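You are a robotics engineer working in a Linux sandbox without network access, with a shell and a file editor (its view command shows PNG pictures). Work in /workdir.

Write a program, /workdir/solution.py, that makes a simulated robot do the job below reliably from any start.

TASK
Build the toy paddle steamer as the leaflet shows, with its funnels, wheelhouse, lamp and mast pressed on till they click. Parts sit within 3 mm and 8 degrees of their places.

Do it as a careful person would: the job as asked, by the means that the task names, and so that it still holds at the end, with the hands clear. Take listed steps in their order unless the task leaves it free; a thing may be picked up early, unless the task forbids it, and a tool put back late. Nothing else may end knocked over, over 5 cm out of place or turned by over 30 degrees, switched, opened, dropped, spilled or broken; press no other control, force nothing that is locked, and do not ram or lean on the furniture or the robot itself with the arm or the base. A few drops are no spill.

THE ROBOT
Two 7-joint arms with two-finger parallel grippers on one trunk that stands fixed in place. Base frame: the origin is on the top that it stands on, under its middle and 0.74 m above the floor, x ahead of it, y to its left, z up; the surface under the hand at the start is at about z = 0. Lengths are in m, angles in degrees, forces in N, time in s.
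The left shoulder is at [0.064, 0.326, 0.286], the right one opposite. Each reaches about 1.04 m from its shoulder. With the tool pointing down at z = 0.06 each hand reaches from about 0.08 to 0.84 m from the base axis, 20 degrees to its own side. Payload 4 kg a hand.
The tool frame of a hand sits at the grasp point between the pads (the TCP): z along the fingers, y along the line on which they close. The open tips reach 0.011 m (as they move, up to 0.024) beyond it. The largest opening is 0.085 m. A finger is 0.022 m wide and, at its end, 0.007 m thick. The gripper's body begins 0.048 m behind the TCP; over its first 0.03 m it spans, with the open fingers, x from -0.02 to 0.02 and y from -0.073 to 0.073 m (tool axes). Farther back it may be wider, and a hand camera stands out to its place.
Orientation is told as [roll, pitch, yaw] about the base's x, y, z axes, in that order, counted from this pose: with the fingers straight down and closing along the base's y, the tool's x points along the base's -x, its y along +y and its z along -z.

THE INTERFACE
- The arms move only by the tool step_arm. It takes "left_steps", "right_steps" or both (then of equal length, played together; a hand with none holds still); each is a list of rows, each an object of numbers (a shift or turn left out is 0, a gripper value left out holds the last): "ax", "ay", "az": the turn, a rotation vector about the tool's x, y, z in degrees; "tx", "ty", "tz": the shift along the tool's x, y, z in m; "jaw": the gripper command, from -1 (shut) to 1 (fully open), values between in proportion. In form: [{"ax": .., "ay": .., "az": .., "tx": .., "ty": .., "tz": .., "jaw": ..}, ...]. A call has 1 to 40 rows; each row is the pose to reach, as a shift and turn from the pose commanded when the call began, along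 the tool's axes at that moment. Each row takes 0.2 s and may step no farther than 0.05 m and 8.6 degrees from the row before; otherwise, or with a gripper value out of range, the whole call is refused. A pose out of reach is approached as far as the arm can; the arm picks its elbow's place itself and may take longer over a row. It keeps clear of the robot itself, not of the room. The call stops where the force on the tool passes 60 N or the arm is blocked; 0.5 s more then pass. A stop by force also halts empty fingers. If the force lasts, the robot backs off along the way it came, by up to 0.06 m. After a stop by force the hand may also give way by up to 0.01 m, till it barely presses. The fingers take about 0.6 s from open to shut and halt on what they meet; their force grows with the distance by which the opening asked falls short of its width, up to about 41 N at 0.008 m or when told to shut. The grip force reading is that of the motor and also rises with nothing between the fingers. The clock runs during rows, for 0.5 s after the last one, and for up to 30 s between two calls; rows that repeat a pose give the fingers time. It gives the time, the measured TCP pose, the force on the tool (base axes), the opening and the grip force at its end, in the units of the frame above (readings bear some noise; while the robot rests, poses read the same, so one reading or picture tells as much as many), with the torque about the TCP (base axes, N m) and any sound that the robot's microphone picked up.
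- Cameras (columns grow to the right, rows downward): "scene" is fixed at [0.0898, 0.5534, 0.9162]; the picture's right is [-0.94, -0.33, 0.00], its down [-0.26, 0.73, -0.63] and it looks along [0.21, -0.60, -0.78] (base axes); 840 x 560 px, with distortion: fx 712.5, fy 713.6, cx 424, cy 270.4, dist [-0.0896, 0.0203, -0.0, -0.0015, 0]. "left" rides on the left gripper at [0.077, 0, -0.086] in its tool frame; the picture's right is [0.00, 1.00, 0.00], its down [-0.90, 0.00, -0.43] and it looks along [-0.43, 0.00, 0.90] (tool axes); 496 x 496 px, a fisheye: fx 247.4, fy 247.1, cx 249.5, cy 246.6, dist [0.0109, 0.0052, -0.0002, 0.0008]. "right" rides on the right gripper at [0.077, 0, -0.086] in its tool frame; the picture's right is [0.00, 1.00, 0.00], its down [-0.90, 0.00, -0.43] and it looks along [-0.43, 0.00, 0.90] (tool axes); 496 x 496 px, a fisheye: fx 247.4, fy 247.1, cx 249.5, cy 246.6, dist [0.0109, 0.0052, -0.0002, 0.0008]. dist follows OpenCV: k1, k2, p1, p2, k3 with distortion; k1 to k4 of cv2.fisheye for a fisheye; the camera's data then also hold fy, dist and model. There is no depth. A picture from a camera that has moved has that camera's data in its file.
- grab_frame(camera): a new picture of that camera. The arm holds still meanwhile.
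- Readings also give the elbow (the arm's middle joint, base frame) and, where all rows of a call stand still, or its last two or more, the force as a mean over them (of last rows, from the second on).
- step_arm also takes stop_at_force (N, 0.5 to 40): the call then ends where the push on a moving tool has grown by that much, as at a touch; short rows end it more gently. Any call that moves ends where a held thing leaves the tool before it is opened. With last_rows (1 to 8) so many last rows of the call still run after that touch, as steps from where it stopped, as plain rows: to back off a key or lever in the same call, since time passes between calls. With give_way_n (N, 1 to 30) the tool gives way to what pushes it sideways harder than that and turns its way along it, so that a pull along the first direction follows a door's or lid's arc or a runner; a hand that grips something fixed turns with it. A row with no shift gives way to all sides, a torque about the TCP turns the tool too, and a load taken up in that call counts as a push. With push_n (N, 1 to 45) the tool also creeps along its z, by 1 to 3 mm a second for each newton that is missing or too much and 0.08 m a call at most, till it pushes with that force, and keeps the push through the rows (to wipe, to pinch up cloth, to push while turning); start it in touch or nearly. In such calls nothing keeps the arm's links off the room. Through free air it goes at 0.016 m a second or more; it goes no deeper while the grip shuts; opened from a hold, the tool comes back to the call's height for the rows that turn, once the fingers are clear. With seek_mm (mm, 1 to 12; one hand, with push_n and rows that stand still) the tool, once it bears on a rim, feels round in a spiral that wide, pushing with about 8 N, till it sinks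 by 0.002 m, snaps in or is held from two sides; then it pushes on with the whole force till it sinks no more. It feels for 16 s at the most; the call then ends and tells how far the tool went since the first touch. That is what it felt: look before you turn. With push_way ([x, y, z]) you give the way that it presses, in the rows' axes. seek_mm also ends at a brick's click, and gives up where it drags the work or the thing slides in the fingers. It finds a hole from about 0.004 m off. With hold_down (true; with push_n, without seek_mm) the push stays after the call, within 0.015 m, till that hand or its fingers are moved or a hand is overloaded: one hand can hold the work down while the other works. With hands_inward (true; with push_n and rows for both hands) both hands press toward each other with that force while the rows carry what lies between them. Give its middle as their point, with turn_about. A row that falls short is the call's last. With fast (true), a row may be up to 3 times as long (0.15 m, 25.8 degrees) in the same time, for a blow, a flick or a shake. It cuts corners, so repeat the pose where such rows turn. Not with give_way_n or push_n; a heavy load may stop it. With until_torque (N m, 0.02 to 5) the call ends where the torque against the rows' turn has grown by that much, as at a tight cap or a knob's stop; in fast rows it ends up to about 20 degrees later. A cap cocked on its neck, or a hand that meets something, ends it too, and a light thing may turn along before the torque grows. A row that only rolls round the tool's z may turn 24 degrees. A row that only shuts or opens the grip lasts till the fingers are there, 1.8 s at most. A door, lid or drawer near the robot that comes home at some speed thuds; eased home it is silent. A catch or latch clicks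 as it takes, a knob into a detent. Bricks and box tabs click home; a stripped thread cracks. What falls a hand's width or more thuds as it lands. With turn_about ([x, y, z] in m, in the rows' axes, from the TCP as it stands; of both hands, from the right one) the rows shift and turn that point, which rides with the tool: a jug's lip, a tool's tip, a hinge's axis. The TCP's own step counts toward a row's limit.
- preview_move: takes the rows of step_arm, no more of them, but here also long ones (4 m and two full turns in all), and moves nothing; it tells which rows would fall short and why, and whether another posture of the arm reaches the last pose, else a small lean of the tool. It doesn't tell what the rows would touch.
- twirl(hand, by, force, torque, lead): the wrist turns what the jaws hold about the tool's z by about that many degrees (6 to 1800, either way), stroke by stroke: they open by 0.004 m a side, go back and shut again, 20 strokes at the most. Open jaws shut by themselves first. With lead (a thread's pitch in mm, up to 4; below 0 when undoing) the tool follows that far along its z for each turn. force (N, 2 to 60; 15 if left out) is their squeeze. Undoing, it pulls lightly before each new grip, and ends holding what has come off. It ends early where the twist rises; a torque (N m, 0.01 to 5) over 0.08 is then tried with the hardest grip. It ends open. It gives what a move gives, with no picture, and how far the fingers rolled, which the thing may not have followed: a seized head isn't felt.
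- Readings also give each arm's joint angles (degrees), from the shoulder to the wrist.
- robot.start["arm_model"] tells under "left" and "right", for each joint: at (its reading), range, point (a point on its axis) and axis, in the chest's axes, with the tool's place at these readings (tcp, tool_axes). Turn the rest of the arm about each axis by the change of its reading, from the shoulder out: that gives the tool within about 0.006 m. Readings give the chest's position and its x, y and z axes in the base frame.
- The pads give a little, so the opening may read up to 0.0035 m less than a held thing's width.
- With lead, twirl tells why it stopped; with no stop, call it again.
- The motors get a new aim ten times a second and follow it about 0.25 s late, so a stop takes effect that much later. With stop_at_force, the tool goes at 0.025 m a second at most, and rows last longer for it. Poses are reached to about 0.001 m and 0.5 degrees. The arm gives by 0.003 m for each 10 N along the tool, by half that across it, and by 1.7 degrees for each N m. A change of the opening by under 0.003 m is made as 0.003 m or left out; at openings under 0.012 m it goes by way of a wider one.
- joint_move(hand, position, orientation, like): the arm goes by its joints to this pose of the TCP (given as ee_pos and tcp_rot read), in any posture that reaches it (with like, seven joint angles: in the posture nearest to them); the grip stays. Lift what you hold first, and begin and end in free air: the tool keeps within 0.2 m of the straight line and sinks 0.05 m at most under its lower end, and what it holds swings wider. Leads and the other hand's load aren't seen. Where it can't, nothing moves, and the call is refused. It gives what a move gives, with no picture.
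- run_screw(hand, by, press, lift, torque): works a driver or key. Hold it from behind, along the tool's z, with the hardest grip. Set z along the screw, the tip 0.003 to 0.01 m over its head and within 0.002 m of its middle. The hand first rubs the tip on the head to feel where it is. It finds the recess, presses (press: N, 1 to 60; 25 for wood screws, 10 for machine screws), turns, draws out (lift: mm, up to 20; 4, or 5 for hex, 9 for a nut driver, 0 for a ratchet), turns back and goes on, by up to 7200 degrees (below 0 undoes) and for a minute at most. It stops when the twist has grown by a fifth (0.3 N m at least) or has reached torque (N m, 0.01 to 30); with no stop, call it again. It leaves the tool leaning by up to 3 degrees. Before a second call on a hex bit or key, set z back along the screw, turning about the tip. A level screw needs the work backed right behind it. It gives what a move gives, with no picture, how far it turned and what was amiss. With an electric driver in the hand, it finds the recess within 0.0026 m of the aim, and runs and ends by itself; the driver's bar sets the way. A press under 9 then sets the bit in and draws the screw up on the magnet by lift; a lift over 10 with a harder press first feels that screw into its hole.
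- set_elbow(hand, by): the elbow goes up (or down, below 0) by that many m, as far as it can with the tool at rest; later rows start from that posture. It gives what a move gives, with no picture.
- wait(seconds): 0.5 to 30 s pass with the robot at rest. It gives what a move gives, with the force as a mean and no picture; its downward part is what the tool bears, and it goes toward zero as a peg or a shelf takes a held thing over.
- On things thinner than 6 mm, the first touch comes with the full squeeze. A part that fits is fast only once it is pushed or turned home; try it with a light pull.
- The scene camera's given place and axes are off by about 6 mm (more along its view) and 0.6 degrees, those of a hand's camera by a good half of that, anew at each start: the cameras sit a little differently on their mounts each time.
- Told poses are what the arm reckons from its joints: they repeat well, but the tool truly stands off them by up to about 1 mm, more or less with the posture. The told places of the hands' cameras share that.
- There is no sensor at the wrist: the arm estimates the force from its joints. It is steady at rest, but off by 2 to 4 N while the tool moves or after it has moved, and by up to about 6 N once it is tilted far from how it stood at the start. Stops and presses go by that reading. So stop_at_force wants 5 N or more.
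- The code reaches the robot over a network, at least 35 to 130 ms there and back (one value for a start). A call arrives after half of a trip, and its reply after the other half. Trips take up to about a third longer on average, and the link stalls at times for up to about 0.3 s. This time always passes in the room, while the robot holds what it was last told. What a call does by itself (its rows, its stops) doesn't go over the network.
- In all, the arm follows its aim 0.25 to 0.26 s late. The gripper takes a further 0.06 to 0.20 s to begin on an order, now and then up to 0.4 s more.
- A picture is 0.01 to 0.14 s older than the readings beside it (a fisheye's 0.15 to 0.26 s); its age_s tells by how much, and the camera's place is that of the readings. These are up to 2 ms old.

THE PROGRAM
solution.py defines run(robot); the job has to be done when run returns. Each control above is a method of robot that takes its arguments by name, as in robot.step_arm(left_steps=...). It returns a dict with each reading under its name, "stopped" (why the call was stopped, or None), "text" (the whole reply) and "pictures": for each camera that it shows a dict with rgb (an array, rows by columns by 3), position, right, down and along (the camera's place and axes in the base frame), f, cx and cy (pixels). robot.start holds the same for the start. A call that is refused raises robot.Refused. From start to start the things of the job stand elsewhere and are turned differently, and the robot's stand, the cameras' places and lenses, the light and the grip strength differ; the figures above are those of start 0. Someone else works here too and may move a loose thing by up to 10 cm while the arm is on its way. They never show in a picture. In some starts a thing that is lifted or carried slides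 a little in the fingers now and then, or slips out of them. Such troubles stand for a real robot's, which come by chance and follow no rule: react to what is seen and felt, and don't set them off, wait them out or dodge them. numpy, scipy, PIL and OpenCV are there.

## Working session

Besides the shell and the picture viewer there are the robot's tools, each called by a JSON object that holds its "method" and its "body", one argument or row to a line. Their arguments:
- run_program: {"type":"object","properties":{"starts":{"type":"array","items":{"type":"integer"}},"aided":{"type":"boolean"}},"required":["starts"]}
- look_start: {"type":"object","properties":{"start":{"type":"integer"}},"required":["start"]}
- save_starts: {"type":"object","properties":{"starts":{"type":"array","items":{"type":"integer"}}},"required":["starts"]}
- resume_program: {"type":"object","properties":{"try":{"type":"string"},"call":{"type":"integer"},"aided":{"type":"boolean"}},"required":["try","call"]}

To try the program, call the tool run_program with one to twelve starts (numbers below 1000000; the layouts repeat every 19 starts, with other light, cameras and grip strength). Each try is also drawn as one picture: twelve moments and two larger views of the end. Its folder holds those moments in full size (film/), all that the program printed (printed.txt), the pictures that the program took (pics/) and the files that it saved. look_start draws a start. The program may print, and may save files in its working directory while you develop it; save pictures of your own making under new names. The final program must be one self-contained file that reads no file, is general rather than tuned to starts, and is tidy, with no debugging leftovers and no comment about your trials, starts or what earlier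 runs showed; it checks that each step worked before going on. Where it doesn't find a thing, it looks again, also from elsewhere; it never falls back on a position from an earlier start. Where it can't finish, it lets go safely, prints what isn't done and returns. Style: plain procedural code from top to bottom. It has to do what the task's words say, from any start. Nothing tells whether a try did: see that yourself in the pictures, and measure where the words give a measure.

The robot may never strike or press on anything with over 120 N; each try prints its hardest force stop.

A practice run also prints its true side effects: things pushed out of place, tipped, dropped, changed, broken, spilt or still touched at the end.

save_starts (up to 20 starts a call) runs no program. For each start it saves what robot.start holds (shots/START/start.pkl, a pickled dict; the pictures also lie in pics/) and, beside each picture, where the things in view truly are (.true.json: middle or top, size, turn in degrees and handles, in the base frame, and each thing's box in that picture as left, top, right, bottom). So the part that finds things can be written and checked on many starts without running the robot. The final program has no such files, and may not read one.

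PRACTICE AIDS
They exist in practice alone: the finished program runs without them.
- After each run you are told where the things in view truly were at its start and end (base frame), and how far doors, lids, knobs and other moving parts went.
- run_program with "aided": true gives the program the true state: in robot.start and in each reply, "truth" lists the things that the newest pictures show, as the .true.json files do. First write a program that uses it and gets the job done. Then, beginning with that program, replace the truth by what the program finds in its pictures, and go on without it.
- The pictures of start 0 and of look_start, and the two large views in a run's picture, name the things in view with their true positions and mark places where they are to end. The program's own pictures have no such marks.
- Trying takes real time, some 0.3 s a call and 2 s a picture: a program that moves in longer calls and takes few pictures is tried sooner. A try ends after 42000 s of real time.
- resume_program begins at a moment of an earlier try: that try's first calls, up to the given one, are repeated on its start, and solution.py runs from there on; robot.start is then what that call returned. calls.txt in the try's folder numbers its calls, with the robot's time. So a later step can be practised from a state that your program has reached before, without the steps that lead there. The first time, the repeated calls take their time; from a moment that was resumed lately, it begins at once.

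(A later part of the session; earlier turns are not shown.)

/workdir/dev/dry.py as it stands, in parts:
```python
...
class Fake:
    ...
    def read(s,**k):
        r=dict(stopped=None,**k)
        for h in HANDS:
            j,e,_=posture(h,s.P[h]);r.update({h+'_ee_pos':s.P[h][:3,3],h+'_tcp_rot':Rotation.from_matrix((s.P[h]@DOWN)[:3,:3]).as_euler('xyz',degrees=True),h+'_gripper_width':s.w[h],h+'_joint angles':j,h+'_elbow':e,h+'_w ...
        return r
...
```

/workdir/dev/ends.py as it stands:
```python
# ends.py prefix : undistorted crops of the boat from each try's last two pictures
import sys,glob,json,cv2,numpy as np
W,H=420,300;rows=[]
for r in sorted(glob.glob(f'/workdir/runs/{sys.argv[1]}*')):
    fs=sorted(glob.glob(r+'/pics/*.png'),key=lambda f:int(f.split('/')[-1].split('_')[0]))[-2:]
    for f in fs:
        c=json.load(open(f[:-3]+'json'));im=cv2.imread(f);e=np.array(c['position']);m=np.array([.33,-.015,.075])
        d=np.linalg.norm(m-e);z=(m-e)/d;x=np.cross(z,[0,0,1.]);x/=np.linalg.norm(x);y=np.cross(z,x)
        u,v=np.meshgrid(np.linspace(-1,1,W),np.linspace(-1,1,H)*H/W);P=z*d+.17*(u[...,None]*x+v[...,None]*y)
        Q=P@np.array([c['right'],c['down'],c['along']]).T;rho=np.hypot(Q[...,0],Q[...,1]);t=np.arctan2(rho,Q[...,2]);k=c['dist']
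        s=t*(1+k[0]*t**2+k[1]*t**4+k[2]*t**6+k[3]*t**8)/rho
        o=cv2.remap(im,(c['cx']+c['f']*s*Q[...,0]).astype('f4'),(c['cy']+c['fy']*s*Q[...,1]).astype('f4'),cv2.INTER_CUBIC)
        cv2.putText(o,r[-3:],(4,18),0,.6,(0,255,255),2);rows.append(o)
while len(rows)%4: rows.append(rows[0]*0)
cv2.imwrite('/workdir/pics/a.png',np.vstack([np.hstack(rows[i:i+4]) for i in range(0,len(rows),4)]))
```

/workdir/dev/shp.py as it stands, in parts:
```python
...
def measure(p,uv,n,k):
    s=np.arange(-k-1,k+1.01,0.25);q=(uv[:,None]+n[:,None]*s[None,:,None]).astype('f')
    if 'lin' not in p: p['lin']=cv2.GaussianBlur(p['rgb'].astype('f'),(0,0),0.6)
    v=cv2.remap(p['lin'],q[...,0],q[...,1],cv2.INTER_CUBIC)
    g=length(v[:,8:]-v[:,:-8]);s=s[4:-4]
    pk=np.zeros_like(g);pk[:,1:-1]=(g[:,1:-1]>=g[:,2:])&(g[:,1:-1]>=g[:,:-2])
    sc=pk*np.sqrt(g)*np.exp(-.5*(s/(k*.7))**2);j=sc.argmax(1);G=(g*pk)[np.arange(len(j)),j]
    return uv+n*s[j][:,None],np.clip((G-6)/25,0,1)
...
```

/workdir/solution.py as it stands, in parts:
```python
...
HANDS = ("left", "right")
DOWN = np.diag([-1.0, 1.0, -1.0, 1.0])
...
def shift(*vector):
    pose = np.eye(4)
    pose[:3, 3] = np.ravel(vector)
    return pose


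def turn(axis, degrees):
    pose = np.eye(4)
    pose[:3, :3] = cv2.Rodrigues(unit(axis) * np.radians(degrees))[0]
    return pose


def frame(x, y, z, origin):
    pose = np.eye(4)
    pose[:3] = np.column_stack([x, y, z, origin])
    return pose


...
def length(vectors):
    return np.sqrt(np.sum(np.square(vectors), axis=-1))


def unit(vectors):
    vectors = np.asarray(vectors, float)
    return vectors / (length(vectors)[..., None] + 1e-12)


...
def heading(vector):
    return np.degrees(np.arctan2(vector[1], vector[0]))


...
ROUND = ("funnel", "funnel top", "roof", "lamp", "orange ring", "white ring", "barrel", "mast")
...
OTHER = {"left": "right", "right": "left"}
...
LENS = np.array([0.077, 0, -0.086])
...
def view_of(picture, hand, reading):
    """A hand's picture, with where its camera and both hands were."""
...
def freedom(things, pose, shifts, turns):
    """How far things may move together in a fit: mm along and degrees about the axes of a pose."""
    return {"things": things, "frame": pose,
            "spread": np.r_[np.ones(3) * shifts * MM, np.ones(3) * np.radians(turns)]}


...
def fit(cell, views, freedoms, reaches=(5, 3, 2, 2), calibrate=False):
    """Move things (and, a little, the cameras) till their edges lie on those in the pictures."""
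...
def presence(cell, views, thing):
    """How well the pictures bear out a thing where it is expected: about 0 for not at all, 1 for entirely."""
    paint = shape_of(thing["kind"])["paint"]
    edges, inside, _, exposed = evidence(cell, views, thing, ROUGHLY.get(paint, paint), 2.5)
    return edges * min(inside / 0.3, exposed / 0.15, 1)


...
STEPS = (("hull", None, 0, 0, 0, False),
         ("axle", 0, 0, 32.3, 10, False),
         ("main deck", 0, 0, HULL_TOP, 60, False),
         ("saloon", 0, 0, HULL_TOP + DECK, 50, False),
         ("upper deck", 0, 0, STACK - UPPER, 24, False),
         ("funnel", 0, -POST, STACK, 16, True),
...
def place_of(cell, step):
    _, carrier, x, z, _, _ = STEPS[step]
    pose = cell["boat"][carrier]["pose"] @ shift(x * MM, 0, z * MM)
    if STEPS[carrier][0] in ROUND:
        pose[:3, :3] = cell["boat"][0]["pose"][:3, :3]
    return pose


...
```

```bash
cd /workdir; cp solution.py data/final_047.py; sed -n 1,48p src/30_parts.py | cut -c1-150; grep -n -A9 "^def ring_shape\|^def shape_of" src/30_parts.py | cut -d- -f2- | cut -c1-150; sed -n 1,14p src/50_cameras.py; grep -A12 "^def freedom" src/55*
```

```text
# ---------------------------------------------------------------- the kit
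# Each part's frame has its origin under its socket, z up and x toward the bow.

POST, WHEEL_FACE = 22, 60.1
ON_PENNANT = turn(Y, -10.8) @ turn(X, 90)
HULL_TOP, DECK, SALOON, UPPER = 40.3, 10.0, 26.0, 8.0
BOARD, BOARD_PEGS = (150, 360, 9), ((100, -260), (100, -315))
HULL_LINE = [(-117.1, 8), (-115, 19.7), (-108.8, 29), (-100, 33.8), (-80, 36.7), (-50, 37.2), (-4.8, 37.6),
             (4.8, 37.6), (40, 37.3), (70, 36.5), (95, 34.4), (120, 28.3), (140, 19.1), (154.1, 9.6), (160.2, 2)]


def hull_shape():
    layers = ((HULL_TOP, 1, 1), (8.6, 0.92, 0.934), (0, 0.85, 0.76))
    solids = [solid([(x if abs(x) < 10 else x * long, y * wide, z) for z, long, wide in layers
                     for x, y in mirrored(HULL_LINE) if x * side > 0], "red") for side in (-1, 1)]
    solids.append(slab(mirrored([(-5, 36), (5, 36)]), 8, 31, "red"))
    solids += [peg(9.7, HULL_TOP, 100, "red", x) for x in (-POST, POST)]
    return model(solids, [], 2.5, edges_from=HULL_TOP - 1)


def axle_shape():
    def drum(diameter, ends, paint, sides):
        return solid(np.vstack([circle(diameter, y, 0, sides) for y in ends])[:, [0, 2, 1]], paint)
    wheels = [drum(51, (41.8 * side, WHEEL_FACE * side), "yellow", 28) for side in (1, -1)]
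    rims = [dict(wheel, edges=wheel["edges"][np.ptp(wheel["edges"][:, :2, 1], axis=1) < MM]) for wheel in wheels]
    return model(rims + [drum(4, (-42, 42), "steel", 12)], [], 2,
                 bulk=[drum(55.5, (y - 3, y + 3), "yellow", 40) for y in (-55, -47, 47, 55)])


def post_holes(height):
    return bore(11.1, height, -POST) + bore(11.1, height, POST)


def peg(diameter, low, high, paint, x=0.0, y=0.0):
    return turned([(diameter, low), (diameter, high - 3), (diameter - 2, high)], paint, x, y)


def deck_shape():
    stern = [(x, y) for x, y in rounded(-110.3, 0, 29, 12) if x < -50]
    plate = slab(stern + mirrored([(90, 29), (125.4, 21), (149, 6)]), 0, DECK, "tan")
    pegs = [peg(9.7, DECK, 32, "tan", -92), peg(7.8, DECK, 20, "tan", 98), peg(7.8, DECK, 22, "tan", 131)]
    return model([plate] + pegs, post_holes(DECK), 2)


def saloon_shape():
    return model([slab(rounded(-60, 60, 23, 8), 0, SALOON, "white")], post_holes(SALOON), 2)


59:def ring_shape(profile, hole, paint):
    return model([turned(profile, paint)], bore(hole, profile[-1][1]), 1.2)


def wheelhouse_shape():
    socket = mark([(-6.4, -6.4, 0), (6.4, -6.4, 0), (6.4, 6.4, 0), (-6.4, 6.4, 0)], -Z)
    pane = ((-1, 13), (1, 13), (1, 22), (-1, 22))
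    windows = [mark([(15 * side, 11 * u, z) for u, z in pane], side * X) for side in (1, -1)]
    windows += [mark([(9 * u, 17 * side, z) for u, z in pane], side * Y) for side in (1, -1)]
    return model([slab(rounded(-15, 15, 17, 4), 0, 26, "glazed"), peg(8, 26, 44, "glazed")], [socket] + windows, 1.3)
-
93:def shape_of(kind):
    buoy = [(23, 0), (26.6, 1.3), (27.8, 3.2), (27.8, 5.8), (26.6, 7.7), (23, 9)]
    rings = {"funnel top": ([(25.8, 0), (25.8, 12)], 16, "black"),
             "roof": ([(40, 0), (40, 9)], 9, "red"),
             "orange ring": (buoy, 12, "orange"), "white ring": (buoy, 12, "white"),
             "barrel": ([(17.2, 0), (20.7, 7.5), (20.7, 12.5), (17.2, 20)], 9, "brown")}
    if kind in rings:
        return ring_shape(*rings[kind])
    if kind == "board":
        return model([slab(mirrored([(-BOARD[0], BOARD[1]), BOARD[:2]]), 0, BOARD[2], "grey")], [], 4,
# ---------------------------------------------------------------- the hands' cameras

def tool_pose(reading, hand):
    pose = shift(reading[hand + "_ee_pos"])
    pose[:3, :3] = Rotation.from_euler("xyz", reading[hand + "_tcp_rot"], degrees=True).as_matrix()
    return pose @ DOWN


def pose_of(cell, hand):
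    return tool_pose(cell["reading"], hand)


def view_of(picture, hand, reading):
    """A hand's picture, with where its camera and both hands were."""
def freedom(things, pose, shifts, turns):
    """How far things may move together in a fit: mm along and degrees about the axes of a pose."""
    return {"things": things, "frame": pose,
            "spread": np.r_[np.ones(3) * shifts * MM, np.ones(3) * np.radians(turns)]}


def motion(pose, twist):
    return pose @ nudge(twist, np.zeros(3)) @ inverse(pose)


def among(thing, things):
    return any(thing is other for other in things)
```

```bash
cd /workdir; for r in runs/046_*; do echo ${r: -3} $(grep aside $r/log.txt | sed -E 's/ +aside \[ *[0-9.]+ +//; s/ *\] yaws//' | tr '\n' '|'); done; sed -n '/^def fit/,$p' src/55*
```

```text
186 -0.4 [-90.0, -90.0, -90.4]|0.7 [-89.8, -89.6, -89.8]|0.6 [-89.9, -89.7, -90.0]|
187 -0.2 [-90.2, -90.0, -90.7]|0.3 [-90.1, -90.0, -90.1]|0.2 [-90.0, -90.0, -90.0]|
188 0.7 [-89.9, -90.0, -89.1]|0.4 [-90.1, -90.2, -89.5]|-0.3 [-89.8, -89.9, -90.0]|
189 -0.5 [-90.3, -90.1, -91.1]|0.6 [-90.4, -90.3, -90.6]|-0.3 [-90.0, -90.2, -90.5]|
190 -0.5 [-90.0, -90.0, -90.6]|0.2 [-89.6, -89.6, -89.9]|-0.1 [-89.7, -89.6, -89.9]|
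191 -0.4 [-89.7, -89.7, -89.6]|0.4 [-89.9, -89.9, -89.6]|-0.4 [-89.8, -90.0, -89.7]|
192 -0.7 [-90.1, -90.2, -91.3]|0.6 [-89.8, -89.7, -89.8]|0.8 [-89.8, -89.4, -89.8]|
193 0.2 [-90.1, -90.3, -90.1]|0.2 [-90.1, -89.9, -90.0]|0.6 [-90.3, -89.9, -90.0]|
194 0.4 [-90.0, -89.8, -89.6]|-0.6 [-89.5, -89.9, -89.8]|-0.8 [-89.6, -89.9, -89.7]|
195 -0.7 [-90.3, -90.4, -90.7]|0.5 [-90.4, -90.3, -90.7]|-0.2 [-90.2, -90.5, -90.6]|
196 0.6 [-90.2, -90.2, -90.2]|0.6 [-90.0, -89.8, -89.3]|0.3 [-90.2, -90.1, -89.0]|
197 -0. [-90.2, -90.0, -89.6]|0.8 [-90.0, -89.8, -89.7]|0.6 [-90.0, -89.9, -89.6]|
def fit(cell, views, freedoms, reaches=(5, 3, 2, 2), calibrate=False):
    """Move things (and, a little, the cameras) till their edges lie on those in the pictures."""
    things = list({id(thing): thing for free in freedoms for thing in free["things"]}.values())
    blockers = things + [other for other in cell["things"] if not among(other, things)]
    first = len(freedoms)
    freedoms = freedoms + [freedom([], camera_of(cell, view), cell["slack"], cell["slack"] / 8) for view in views]
    freedoms += [freedom([], np.eye(4), 4 * calibrate, 0.5 * calibrate) for _ in HANDS]
    spreads = np.array([free["spread"] for free in freedoms])
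    state = np.zeros(spreads.shape)
    began = [thing["pose"] for thing in things]
    movers = [[i for i in range(first) if among(thing, freedoms[i]["things"])] for thing in things]
    for reach in reaches:
        slopes, misses, weights = [np.zeros((1, state.size))], [[0]], [[0]]
        for thing in things:
            thing["shown"] = thing["matched"] = 0
        for k, view in enumerate(views):
            own = [first + k, first + len(views) + HANDS.index(view["hand"])]
            camera = view["camera"] = camera_of(cell, view) @ nudge((state * spreads)[own].sum(0), np.zeros(3))
            for thing, moved_by in zip(things, movers):
                shape = shape_of(thing["kind"])
                chosen = facing_edges(shape, apply(inverse(thing["pose"]), camera[:3, 3]))
                chosen = chosen[in_sight(view, camera, apply(thing["pose"], shape["points"][chosen]), blockers)]
                if len(chosen) < 4:
                    continue
                points, pixels, normals, sizes = draw_edges(view, camera, shape, thing["pose"], chosen)
                miss, clear = find_edges(view, pixels, normals, reach)
                pull = np.sum((project(view, camera, points + 1e-4 * np.eye(3)[:, None]) - pixels) * normals, 2).T
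                slope = np.zeros((len(chosen), *state.shape))
                for i in moved_by + own:
                    pose, sign = (camera, -1e4) if i in own else (freedoms[i]["frame"], 1e4)
                    twists = np.hstack([pull @ pose[:3, :3], np.cross(points - pose[:3, 3], pull) @ pose[:3, :3]])
                    slope[:, i] = sign * twists * spreads[i]
                slopes.append(slope.reshape(len(chosen), -1))
                misses.append(miss + slopes[-1] @ state.ravel())
                weights.append(clear * sizes / (1 + clear @ sizes / 150))
                thing["shown"] += sizes.sum()
                thing["matched"] += sizes @ (clear * (abs(miss) < 1))
        slopes, misses, weights = np.vstack(slopes), np.concatenate(misses), np.concatenate(weights)
        for scale in (0.6, 0.35, 0.25):
            robust = weights / (1 + ((misses - slopes @ state.ravel()) / (scale * reach)) ** 2) * (2 / reach) ** 2
            doubt = inverse(slopes.T * robust @ slopes + np.eye(state.size))
            state = (doubt @ (slopes.T @ (robust * misses))).reshape(state.shape)
        for thing, pose, moved_by in zip(things, began, movers):
            for i in reversed(moved_by):
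                pose = motion(freedoms[i]["frame"], state[i] * spreads[i]) @ pose
            thing["pose"] = pose
    for hand, twist in zip(HANDS, (state * spreads)[-2:]):
        cell["mounts"][hand] = cell["mounts"][hand] @ nudge(twist, np.zeros(3))
```

```bash
cd /workdir; cat > dev/measure.py <<'E'
# measure.py run... : each part's offset from its place, in the hull's frame, from the try's last pictures
import sys,glob,json
exec(open('/workdir/solution.py').read())
mount=frame(Y,unit(np.array([-.9018,0,-.432])),unit(np.array([-.432,0,.9018])),LENS)
def load(f):
    c=json.load(open(f[:-3]+'json'));h='left' if 'left' in f.split('/')[-1] else 'right'
    c['rgb']=cv2.imread(f)[...,::-1];T=frame(*(np.array(c[k]) for k in('right','down','along','position')))@inverse(mount)
    r={h+'_ee_pos':T[:3,3],h+'_tcp_rot':Rotation.from_matrix((T@DOWN)[:3,:3]).as_euler('xyz',degrees=True),h+'_gripper_width':.085,
       OTHER[h]+'_ee_pos':[3,3,3],OTHER[h]+'_tcp_rot':[0,0,0],OTHER[h]+'_gripper_width':.085}
    return view_of(c,h,r)
for run in sys.argv[1:]:
    fs=sorted(glob.glob(run+'/pics/*.png'),key=lambda f:int(f.split('/')[-1].split('_')[0]));views=[load(f) for f in fs[-40:]];best=None
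    for x in (.305,.355):
        cell={'boat':{0:{'kind':'hull','pose':shift(x,-.0035,.009)@turn(Z,-90)}},'mounts':{h:np.eye(4) for h in HANDS},'slack':.45}
        for s in range(1,18): cell['boat'][s]={'kind':STEPS[s][0],'pose':place_of(cell,s)}
        B=cell['boat'];cell['things']=list(B.values());nom={s:inverse(B[0]['pose'])@B[s]['pose'] for s in B}
        fit(cell,views[::2],[freedom(cell['things'][:13],B[0]['pose'],(3,3,0),(0,0,1.5))],(14,10,6,4,3,2),calibrate=True)
        m=sum(t['matched'] for t in cell['things'][:13])
        if not best or m>best[0]: best=m,cell
    cell=best[1];B=cell['boat']
    def own(ss): return [freedom([B[s]],B[s]['pose'],(2,2,1),(0,0,0 if STEPS[s][0] in ROUND else 3)) for s in ss]
    fit(cell,views[-26:],[freedom(cell['things'][:15],B[0]['pose'],(3,3,0),(0,0,1.5))]+own(range(1,15)),(4,3,2,2),calibrate=True)
    off={s:inverse(B[0]['pose']@nom[s])@B[s]['pose'] for s in range(1,15)};yaw=heading(B[0]['pose'][:3,0])
    fit(cell,views[-4:],[freedom(cell['things'],B[0]['pose'],(1,1,0),(0,0,.3))]+own(range(15,18)),(4,3,2,2))
    off.update({s:inverse(B[0]['pose']@nom[s])@B[s]['pose'] for s in range(15,18)})
    d={s:length(o[:3,3])*1e3 for s,o in off.items()};a={s:abs(heading(o[:3,0])) for s,o in off.items()}
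    print(run[-3:],f'hull yaw {yaw:.1f} worst',', '.join(f'{STEPS[s][0]} {d[s]:.1f}' for s in sorted(d,key=d.get)[::-1][:3]),f'| turn {max(a.values()):.1f} | barrel, mast, flag',*(f'{d[s]:.1f}({presence(cell,views[-4:],B[s]):.1f})' for s in(15,16,17)),flush=True)
E
R=(runs/047_*); (OMP_NUM_THREADS=1 timeout 560 python dev/measure.py ${R[@]:0:6} > /tmp/o1.txt 2>&1 & OMP_NUM_THREADS=1 timeout 560 python dev/measure.py ${R[@]:6:6} > /tmp/o2.txt 2>&1; wait); cat /tmp/o1.txt /tmp/o2.txt | tail -20; python dev/ends.py 047
```

```text
  File "/workdir/dev/measure.py", line 27, in <genexpr>
    print(run[-3:],f'hull yaw {yaw:.1f} worst',', '.join(f'{STEPS[s][0]} {d[s]:.1f}' for s in sorted(d,key=d.get)[::-1][:3]),f'| turn {max(a.values()):.1f} | barrel, mast, flag',*(f'{d[s]:.1f}({presence(cell,views[-4:],B[s]):.1f})' for s in(15,16,17)),flush=True)
                                                                                                                                                                                                  ~~~~~~~~^^^^^^^^^^^^^^^^^^^^^^
  File "<string>", line 820, in presence
  File "<string>", line 809, in evidence
  File "<string>", line 710, in likeness
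  File "<string>", line 688, in paint_map
KeyError: 'greys'
Traceback (most recent call last):
  File "/workdir/dev/measure.py", line 27, in <module>
    print(run[-3:],f'hull yaw {yaw:.1f} worst',', '.join(f'{STEPS[s][0]} {d[s]:.1f}' for s in sorted(d,key=d.get)[::-1][:3]),f'| turn {max(a.values()):.1f} | barrel, mast, flag',*(f'{d[s]:.1f}({presence(cell,views[-4:],B[s]):.1f})' for s in(15,16,17)),flush=True)
    ~~~~~^^^^^^^^^^^^^^^^^^^^^^^^^^^^^^^^^^^^^^^^^^^^^^^^^^^^^^^^^^^^^^^^^^^^^^^^^^^^^^^^^^^^^^^^^^^^^^^^^^^^^^^^^^^^^^^^^^^^^^^^^^^^^^^^^^^^^^^^^^^^^^^^^^^^^^^^^^^^^^^^^^^^^^^^^^^^^^^^^^^^^^^^^^^^^^^^^^^^^^^^^^^^^^^^^^^^^^^^^^^^^^^^^^^^^^^^^^^^^^^^^^^^^^^^^^^^^^
  File "/workdir/dev/measure.py", line 27, in <genexpr>
    print(run[-3:],f'hull yaw {yaw:.1f} worst',', '.join(f'{STEPS[s][0]} {d[s]:.1f}' for s in sorted(d,key=d.get)[::-1][:3]),f'| turn {max(a.values()):.1f} | barrel, mast, flag',*(f'{d[s]:.1f}({presence(cell,views[-4:],B[s]):.1f})' for s in(15,16,17)),flush=True)
                                                                                                                                                                                                  ~~~~~~~~^^^^^^^^^^^^^^^^^^^^^^
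  File "<string>", line 820, in presence
  File "<string>", line 809, in evidence
  File "<string>", line 710, in likeness
  File "<string>", line 688, in paint_map
KeyError: 'greys'
```

View /workdir/pics/a.png

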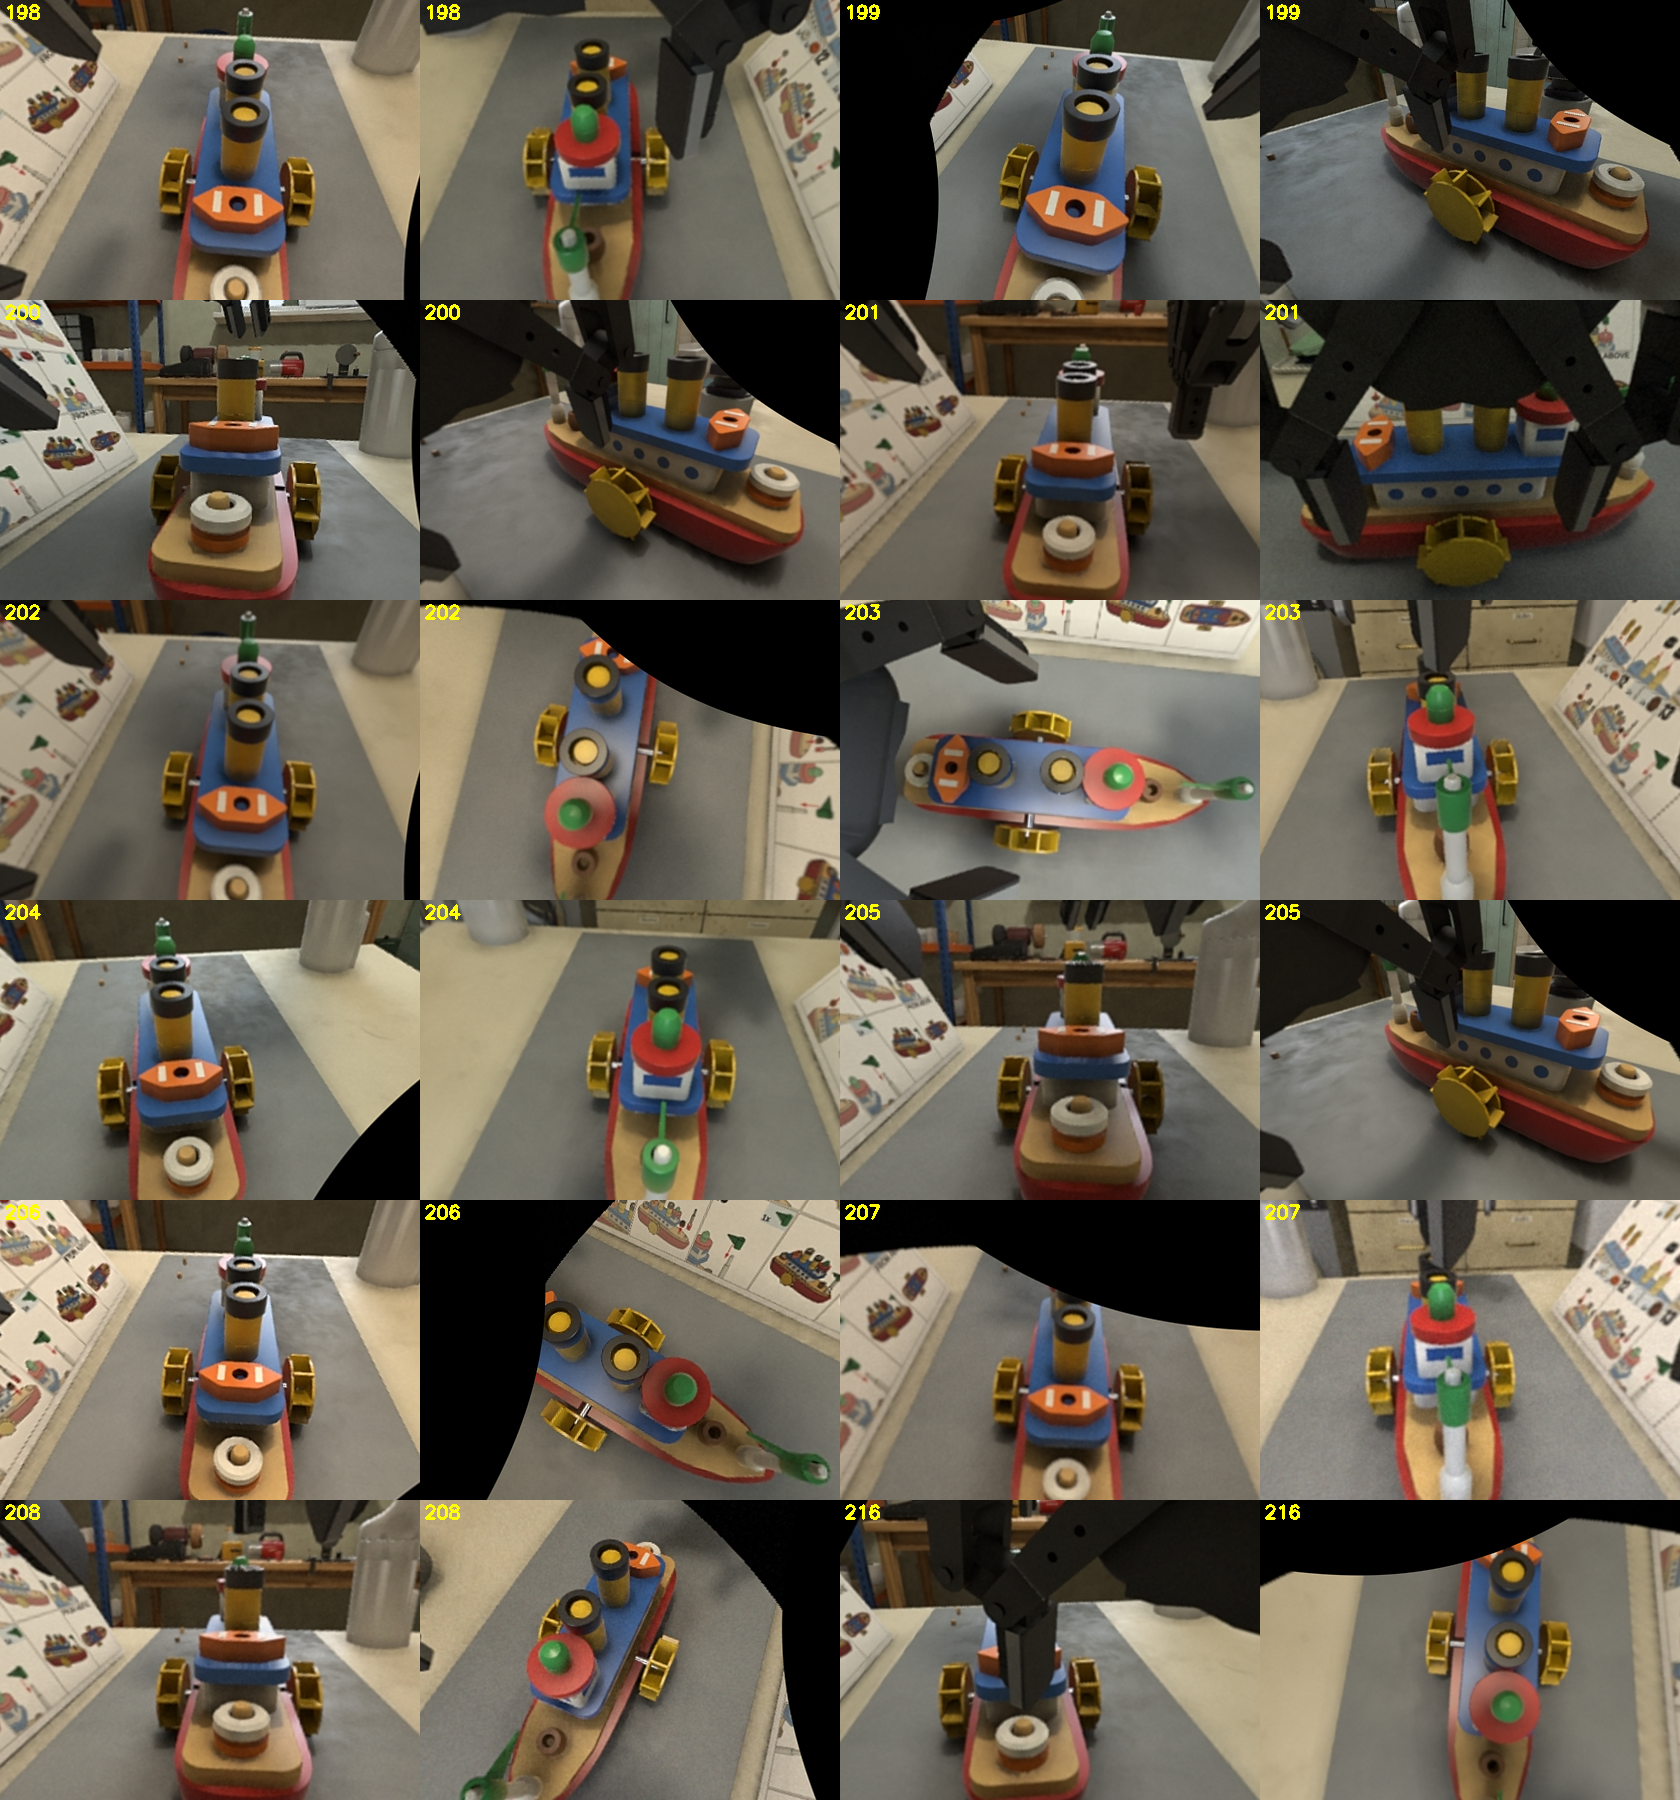

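```bash
cd /workdir; sed -i "s/cell=best\[1\];B=cell\['boat'\]/cell=best[1];B=cell['boat'];cell['greys']={};balance_colours(cell,views)/" dev/measure.py; R=(runs/047_*); (OMP_NUM_THREADS=1 timeout 560 python dev/measure.py ${R[@]:0:6} > /tmp/o1.txt 2>&1 & OMP_NUM_THREADS=1 timeout 560 python dev/measure.py ${R[@]:6:6} > /tmp/o2.txt 2>&1; wait); cat /tmp/o1.txt /tmp/o2.txt | tail -14 | cut -c1-170; cmp solution.py runs/047_start216/solution.py && echo same-as-run
```

```text
198 hull yaw -90.0 worst funnel 2.3, lifeboat 2.2, funnel 2.0 | turn 0.9 | barrel, mast, flag 0.4(1.1) 1.6(0.8) 0.9(0.8)
199 hull yaw -90.0 worst funnel top 1.9, lifeboat 1.9, funnel top 1.9 | turn 0.7 | barrel, mast, flag 0.7(1.0) 1.4(0.5) 1.4(0.8)
200 hull yaw -90.2 worst funnel 1.8, funnel top 1.7, funnel 1.7 | turn 0.8 | barrel, mast, flag 0.6(0.6) 0.8(0.5) 0.4(0.9)
201 hull yaw -89.9 worst white ring 2.2, axle 2.2, lamp 2.1 | turn 2.7 | barrel, mast, flag 0.5(0.7) 2.0(0.7) 1.2(0.9)
202 hull yaw -89.9 worst funnel top 2.2, funnel 2.1, funnel top 2.1 | turn 0.9 | barrel, mast, flag 0.7(1.1) 1.7(0.6) 1.4(0.8)
203 hull yaw -89.8 worst mast 2.4, funnel 2.1, funnel 2.0 | turn 0.8 | barrel, mast, flag 0.8(1.1) 2.4(0.8) 1.6(0.8)
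204 hull yaw -89.9 worst mast 2.1, lifeboat 1.9, funnel 1.9 | turn 1.6 | barrel, mast, flag 1.5(0.9) 2.1(0.8) 1.3(0.9)
205 hull yaw -89.8 worst funnel 2.1, funnel top 2.0, funnel 2.0 | turn 0.7 | barrel, mast, flag 1.6(0.8) 0.9(0.7) 1.1(1.1)
206 hull yaw -89.8 worst funnel 2.1, funnel 2.0, lifeboat 1.9 | turn 1.9 | barrel, mast, flag 0.7(0.8) 0.9(0.7) 0.8(0.9)
207 hull yaw -90.1 worst funnel 2.3, lifeboat 2.1, funnel 2.1 | turn 0.7 | barrel, mast, flag 1.4(1.0) 1.7(0.8) 1.1(0.8)
208 hull yaw -90.0 worst funnel top 2.0, funnel 2.0, orange ring 1.9 | turn 1.5 | barrel, mast, flag 1.2(1.3) 1.4(0.7) 1.1(0.9)
216 hull yaw -90.1 worst funnel 2.1, funnel 1.9, funnel top 1.7 | turn 0.7 | barrel, mast, flag 1.2(0.8) 1.0(0.7) 0.7(0.8)
same-as-run
```

```bash
cd /workdir; python - <<'E'
s=open('dev/measure.py').read()
s+='''    b=(off[5][:3,3]+off[6][:3,3])/2;e={s:length(o[:3,3]-b)*1e3 for s,o in off.items() if s<15}
    print('   funnels',np.round(b*1e3,1),'| from the funnels, worst',', '.join(f'{STEPS[s][0]} {e[s]:.1f}' for s in sorted(e,key=e.get)[::-1][:2]),'| ring',np.round(off[14][:3,3]*1e3,1))
'''
open('/tmp/m2.py','w').write(s)
E
(OMP_NUM_THREADS=1 python /tmp/m2.py runs/047_start199 runs/047_start203 > /tmp/o1.txt 2>&1 & OMP_NUM_THREADS=1 python /tmp/m2.py runs/047_start205 runs/047_start208 > /tmp/o2.txt 2>&1; wait); grep -h funnels /tmp/o1.txt /tmp/o2.txt
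```

```text
   funnels [ 0.4 -0.1  1.7] | from the funnels, worst main deck 2.4, orange ring 2.1 | ring [-0.  -0.8  0.4]
   funnels [0.2 0.1 2. ] | from the funnels, worst main deck 2.1, white ring 1.9 | ring [ 0.2 -0.8  0.3]
   funnels [ 0.3 -0.1  2. ] | from the funnels, worst orange ring 2.6, white ring 2.4 | ring [-0.2  1.6  0.3]
   funnels [ 0.2 -0.1  1.9] | from the funnels, worst orange ring 3.5, main deck 2.5 | ring [-0.8  0.8  0.4]
```

```bash
cd /workdir; python - <<'E'
s=open('dev/measure.py').read()
s+='''    fit(cell,views[-4:],[freedom(cell['things'],B[0]['pose'],(2,2,0),(0,0,1))]+own(range(1,18)),(5,4,3,2,2))
    print('  END',run[-3:],'yaw',round(heading(B[0]['pose'][:3,0]),2),*(f"{STEPS[s][0]} {np.round((inverse(B[0]['pose']@nom[s])@B[s]['pose'])[:2,3]*1e3,1)}" for s in (2,5,11,13,14)))
'''
open('/tmp/m2.py','w').write(s)
E
(OMP_NUM_THREADS=1 python /tmp/m2.py runs/047_start199 runs/047_start198 > /tmp/o1.txt 2>&1 & OMP_NUM_THREADS=1 python /tmp/m2.py runs/047_start203 runs/047_start201 > /tmp/o2.txt 2>&1; wait); grep -h END /tmp/o1.txt /tmp/o2.txt; cmp solution.py data/final_047.py && echo final-in-place
```

```text
  END 199 yaw -89.99 main deck [-1.4 -0.7] funnel [0.2 0.1] lifeboat [ 0.6 -1.7] orange ring [ 1.4 -1. ] white ring [ 0.3 -2.3]
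  END 198 yaw -89.92 main deck [-0.  -0.6] funnel [0.1 0.2] lifeboat [-1.1  0.7] orange ring [ 2.4 -1.2] white ring [ 0.2 -1.5]
  END 203 yaw -89.5 main deck [-0.9 -0.1] funnel [-0.9 -0. ] lifeboat [-0.4 -1.2] orange ring [ 1.2 -1.4] white ring [ 0.4 -1.9]
  END 201 yaw -89.95 main deck [ 0.2 -0.3] funnel [-0.1  0.2] lifeboat [ 0.8 -0.7] orange ring [-1.3 -0.7] white ring [-0.7 -1.8]
final-in-place
```

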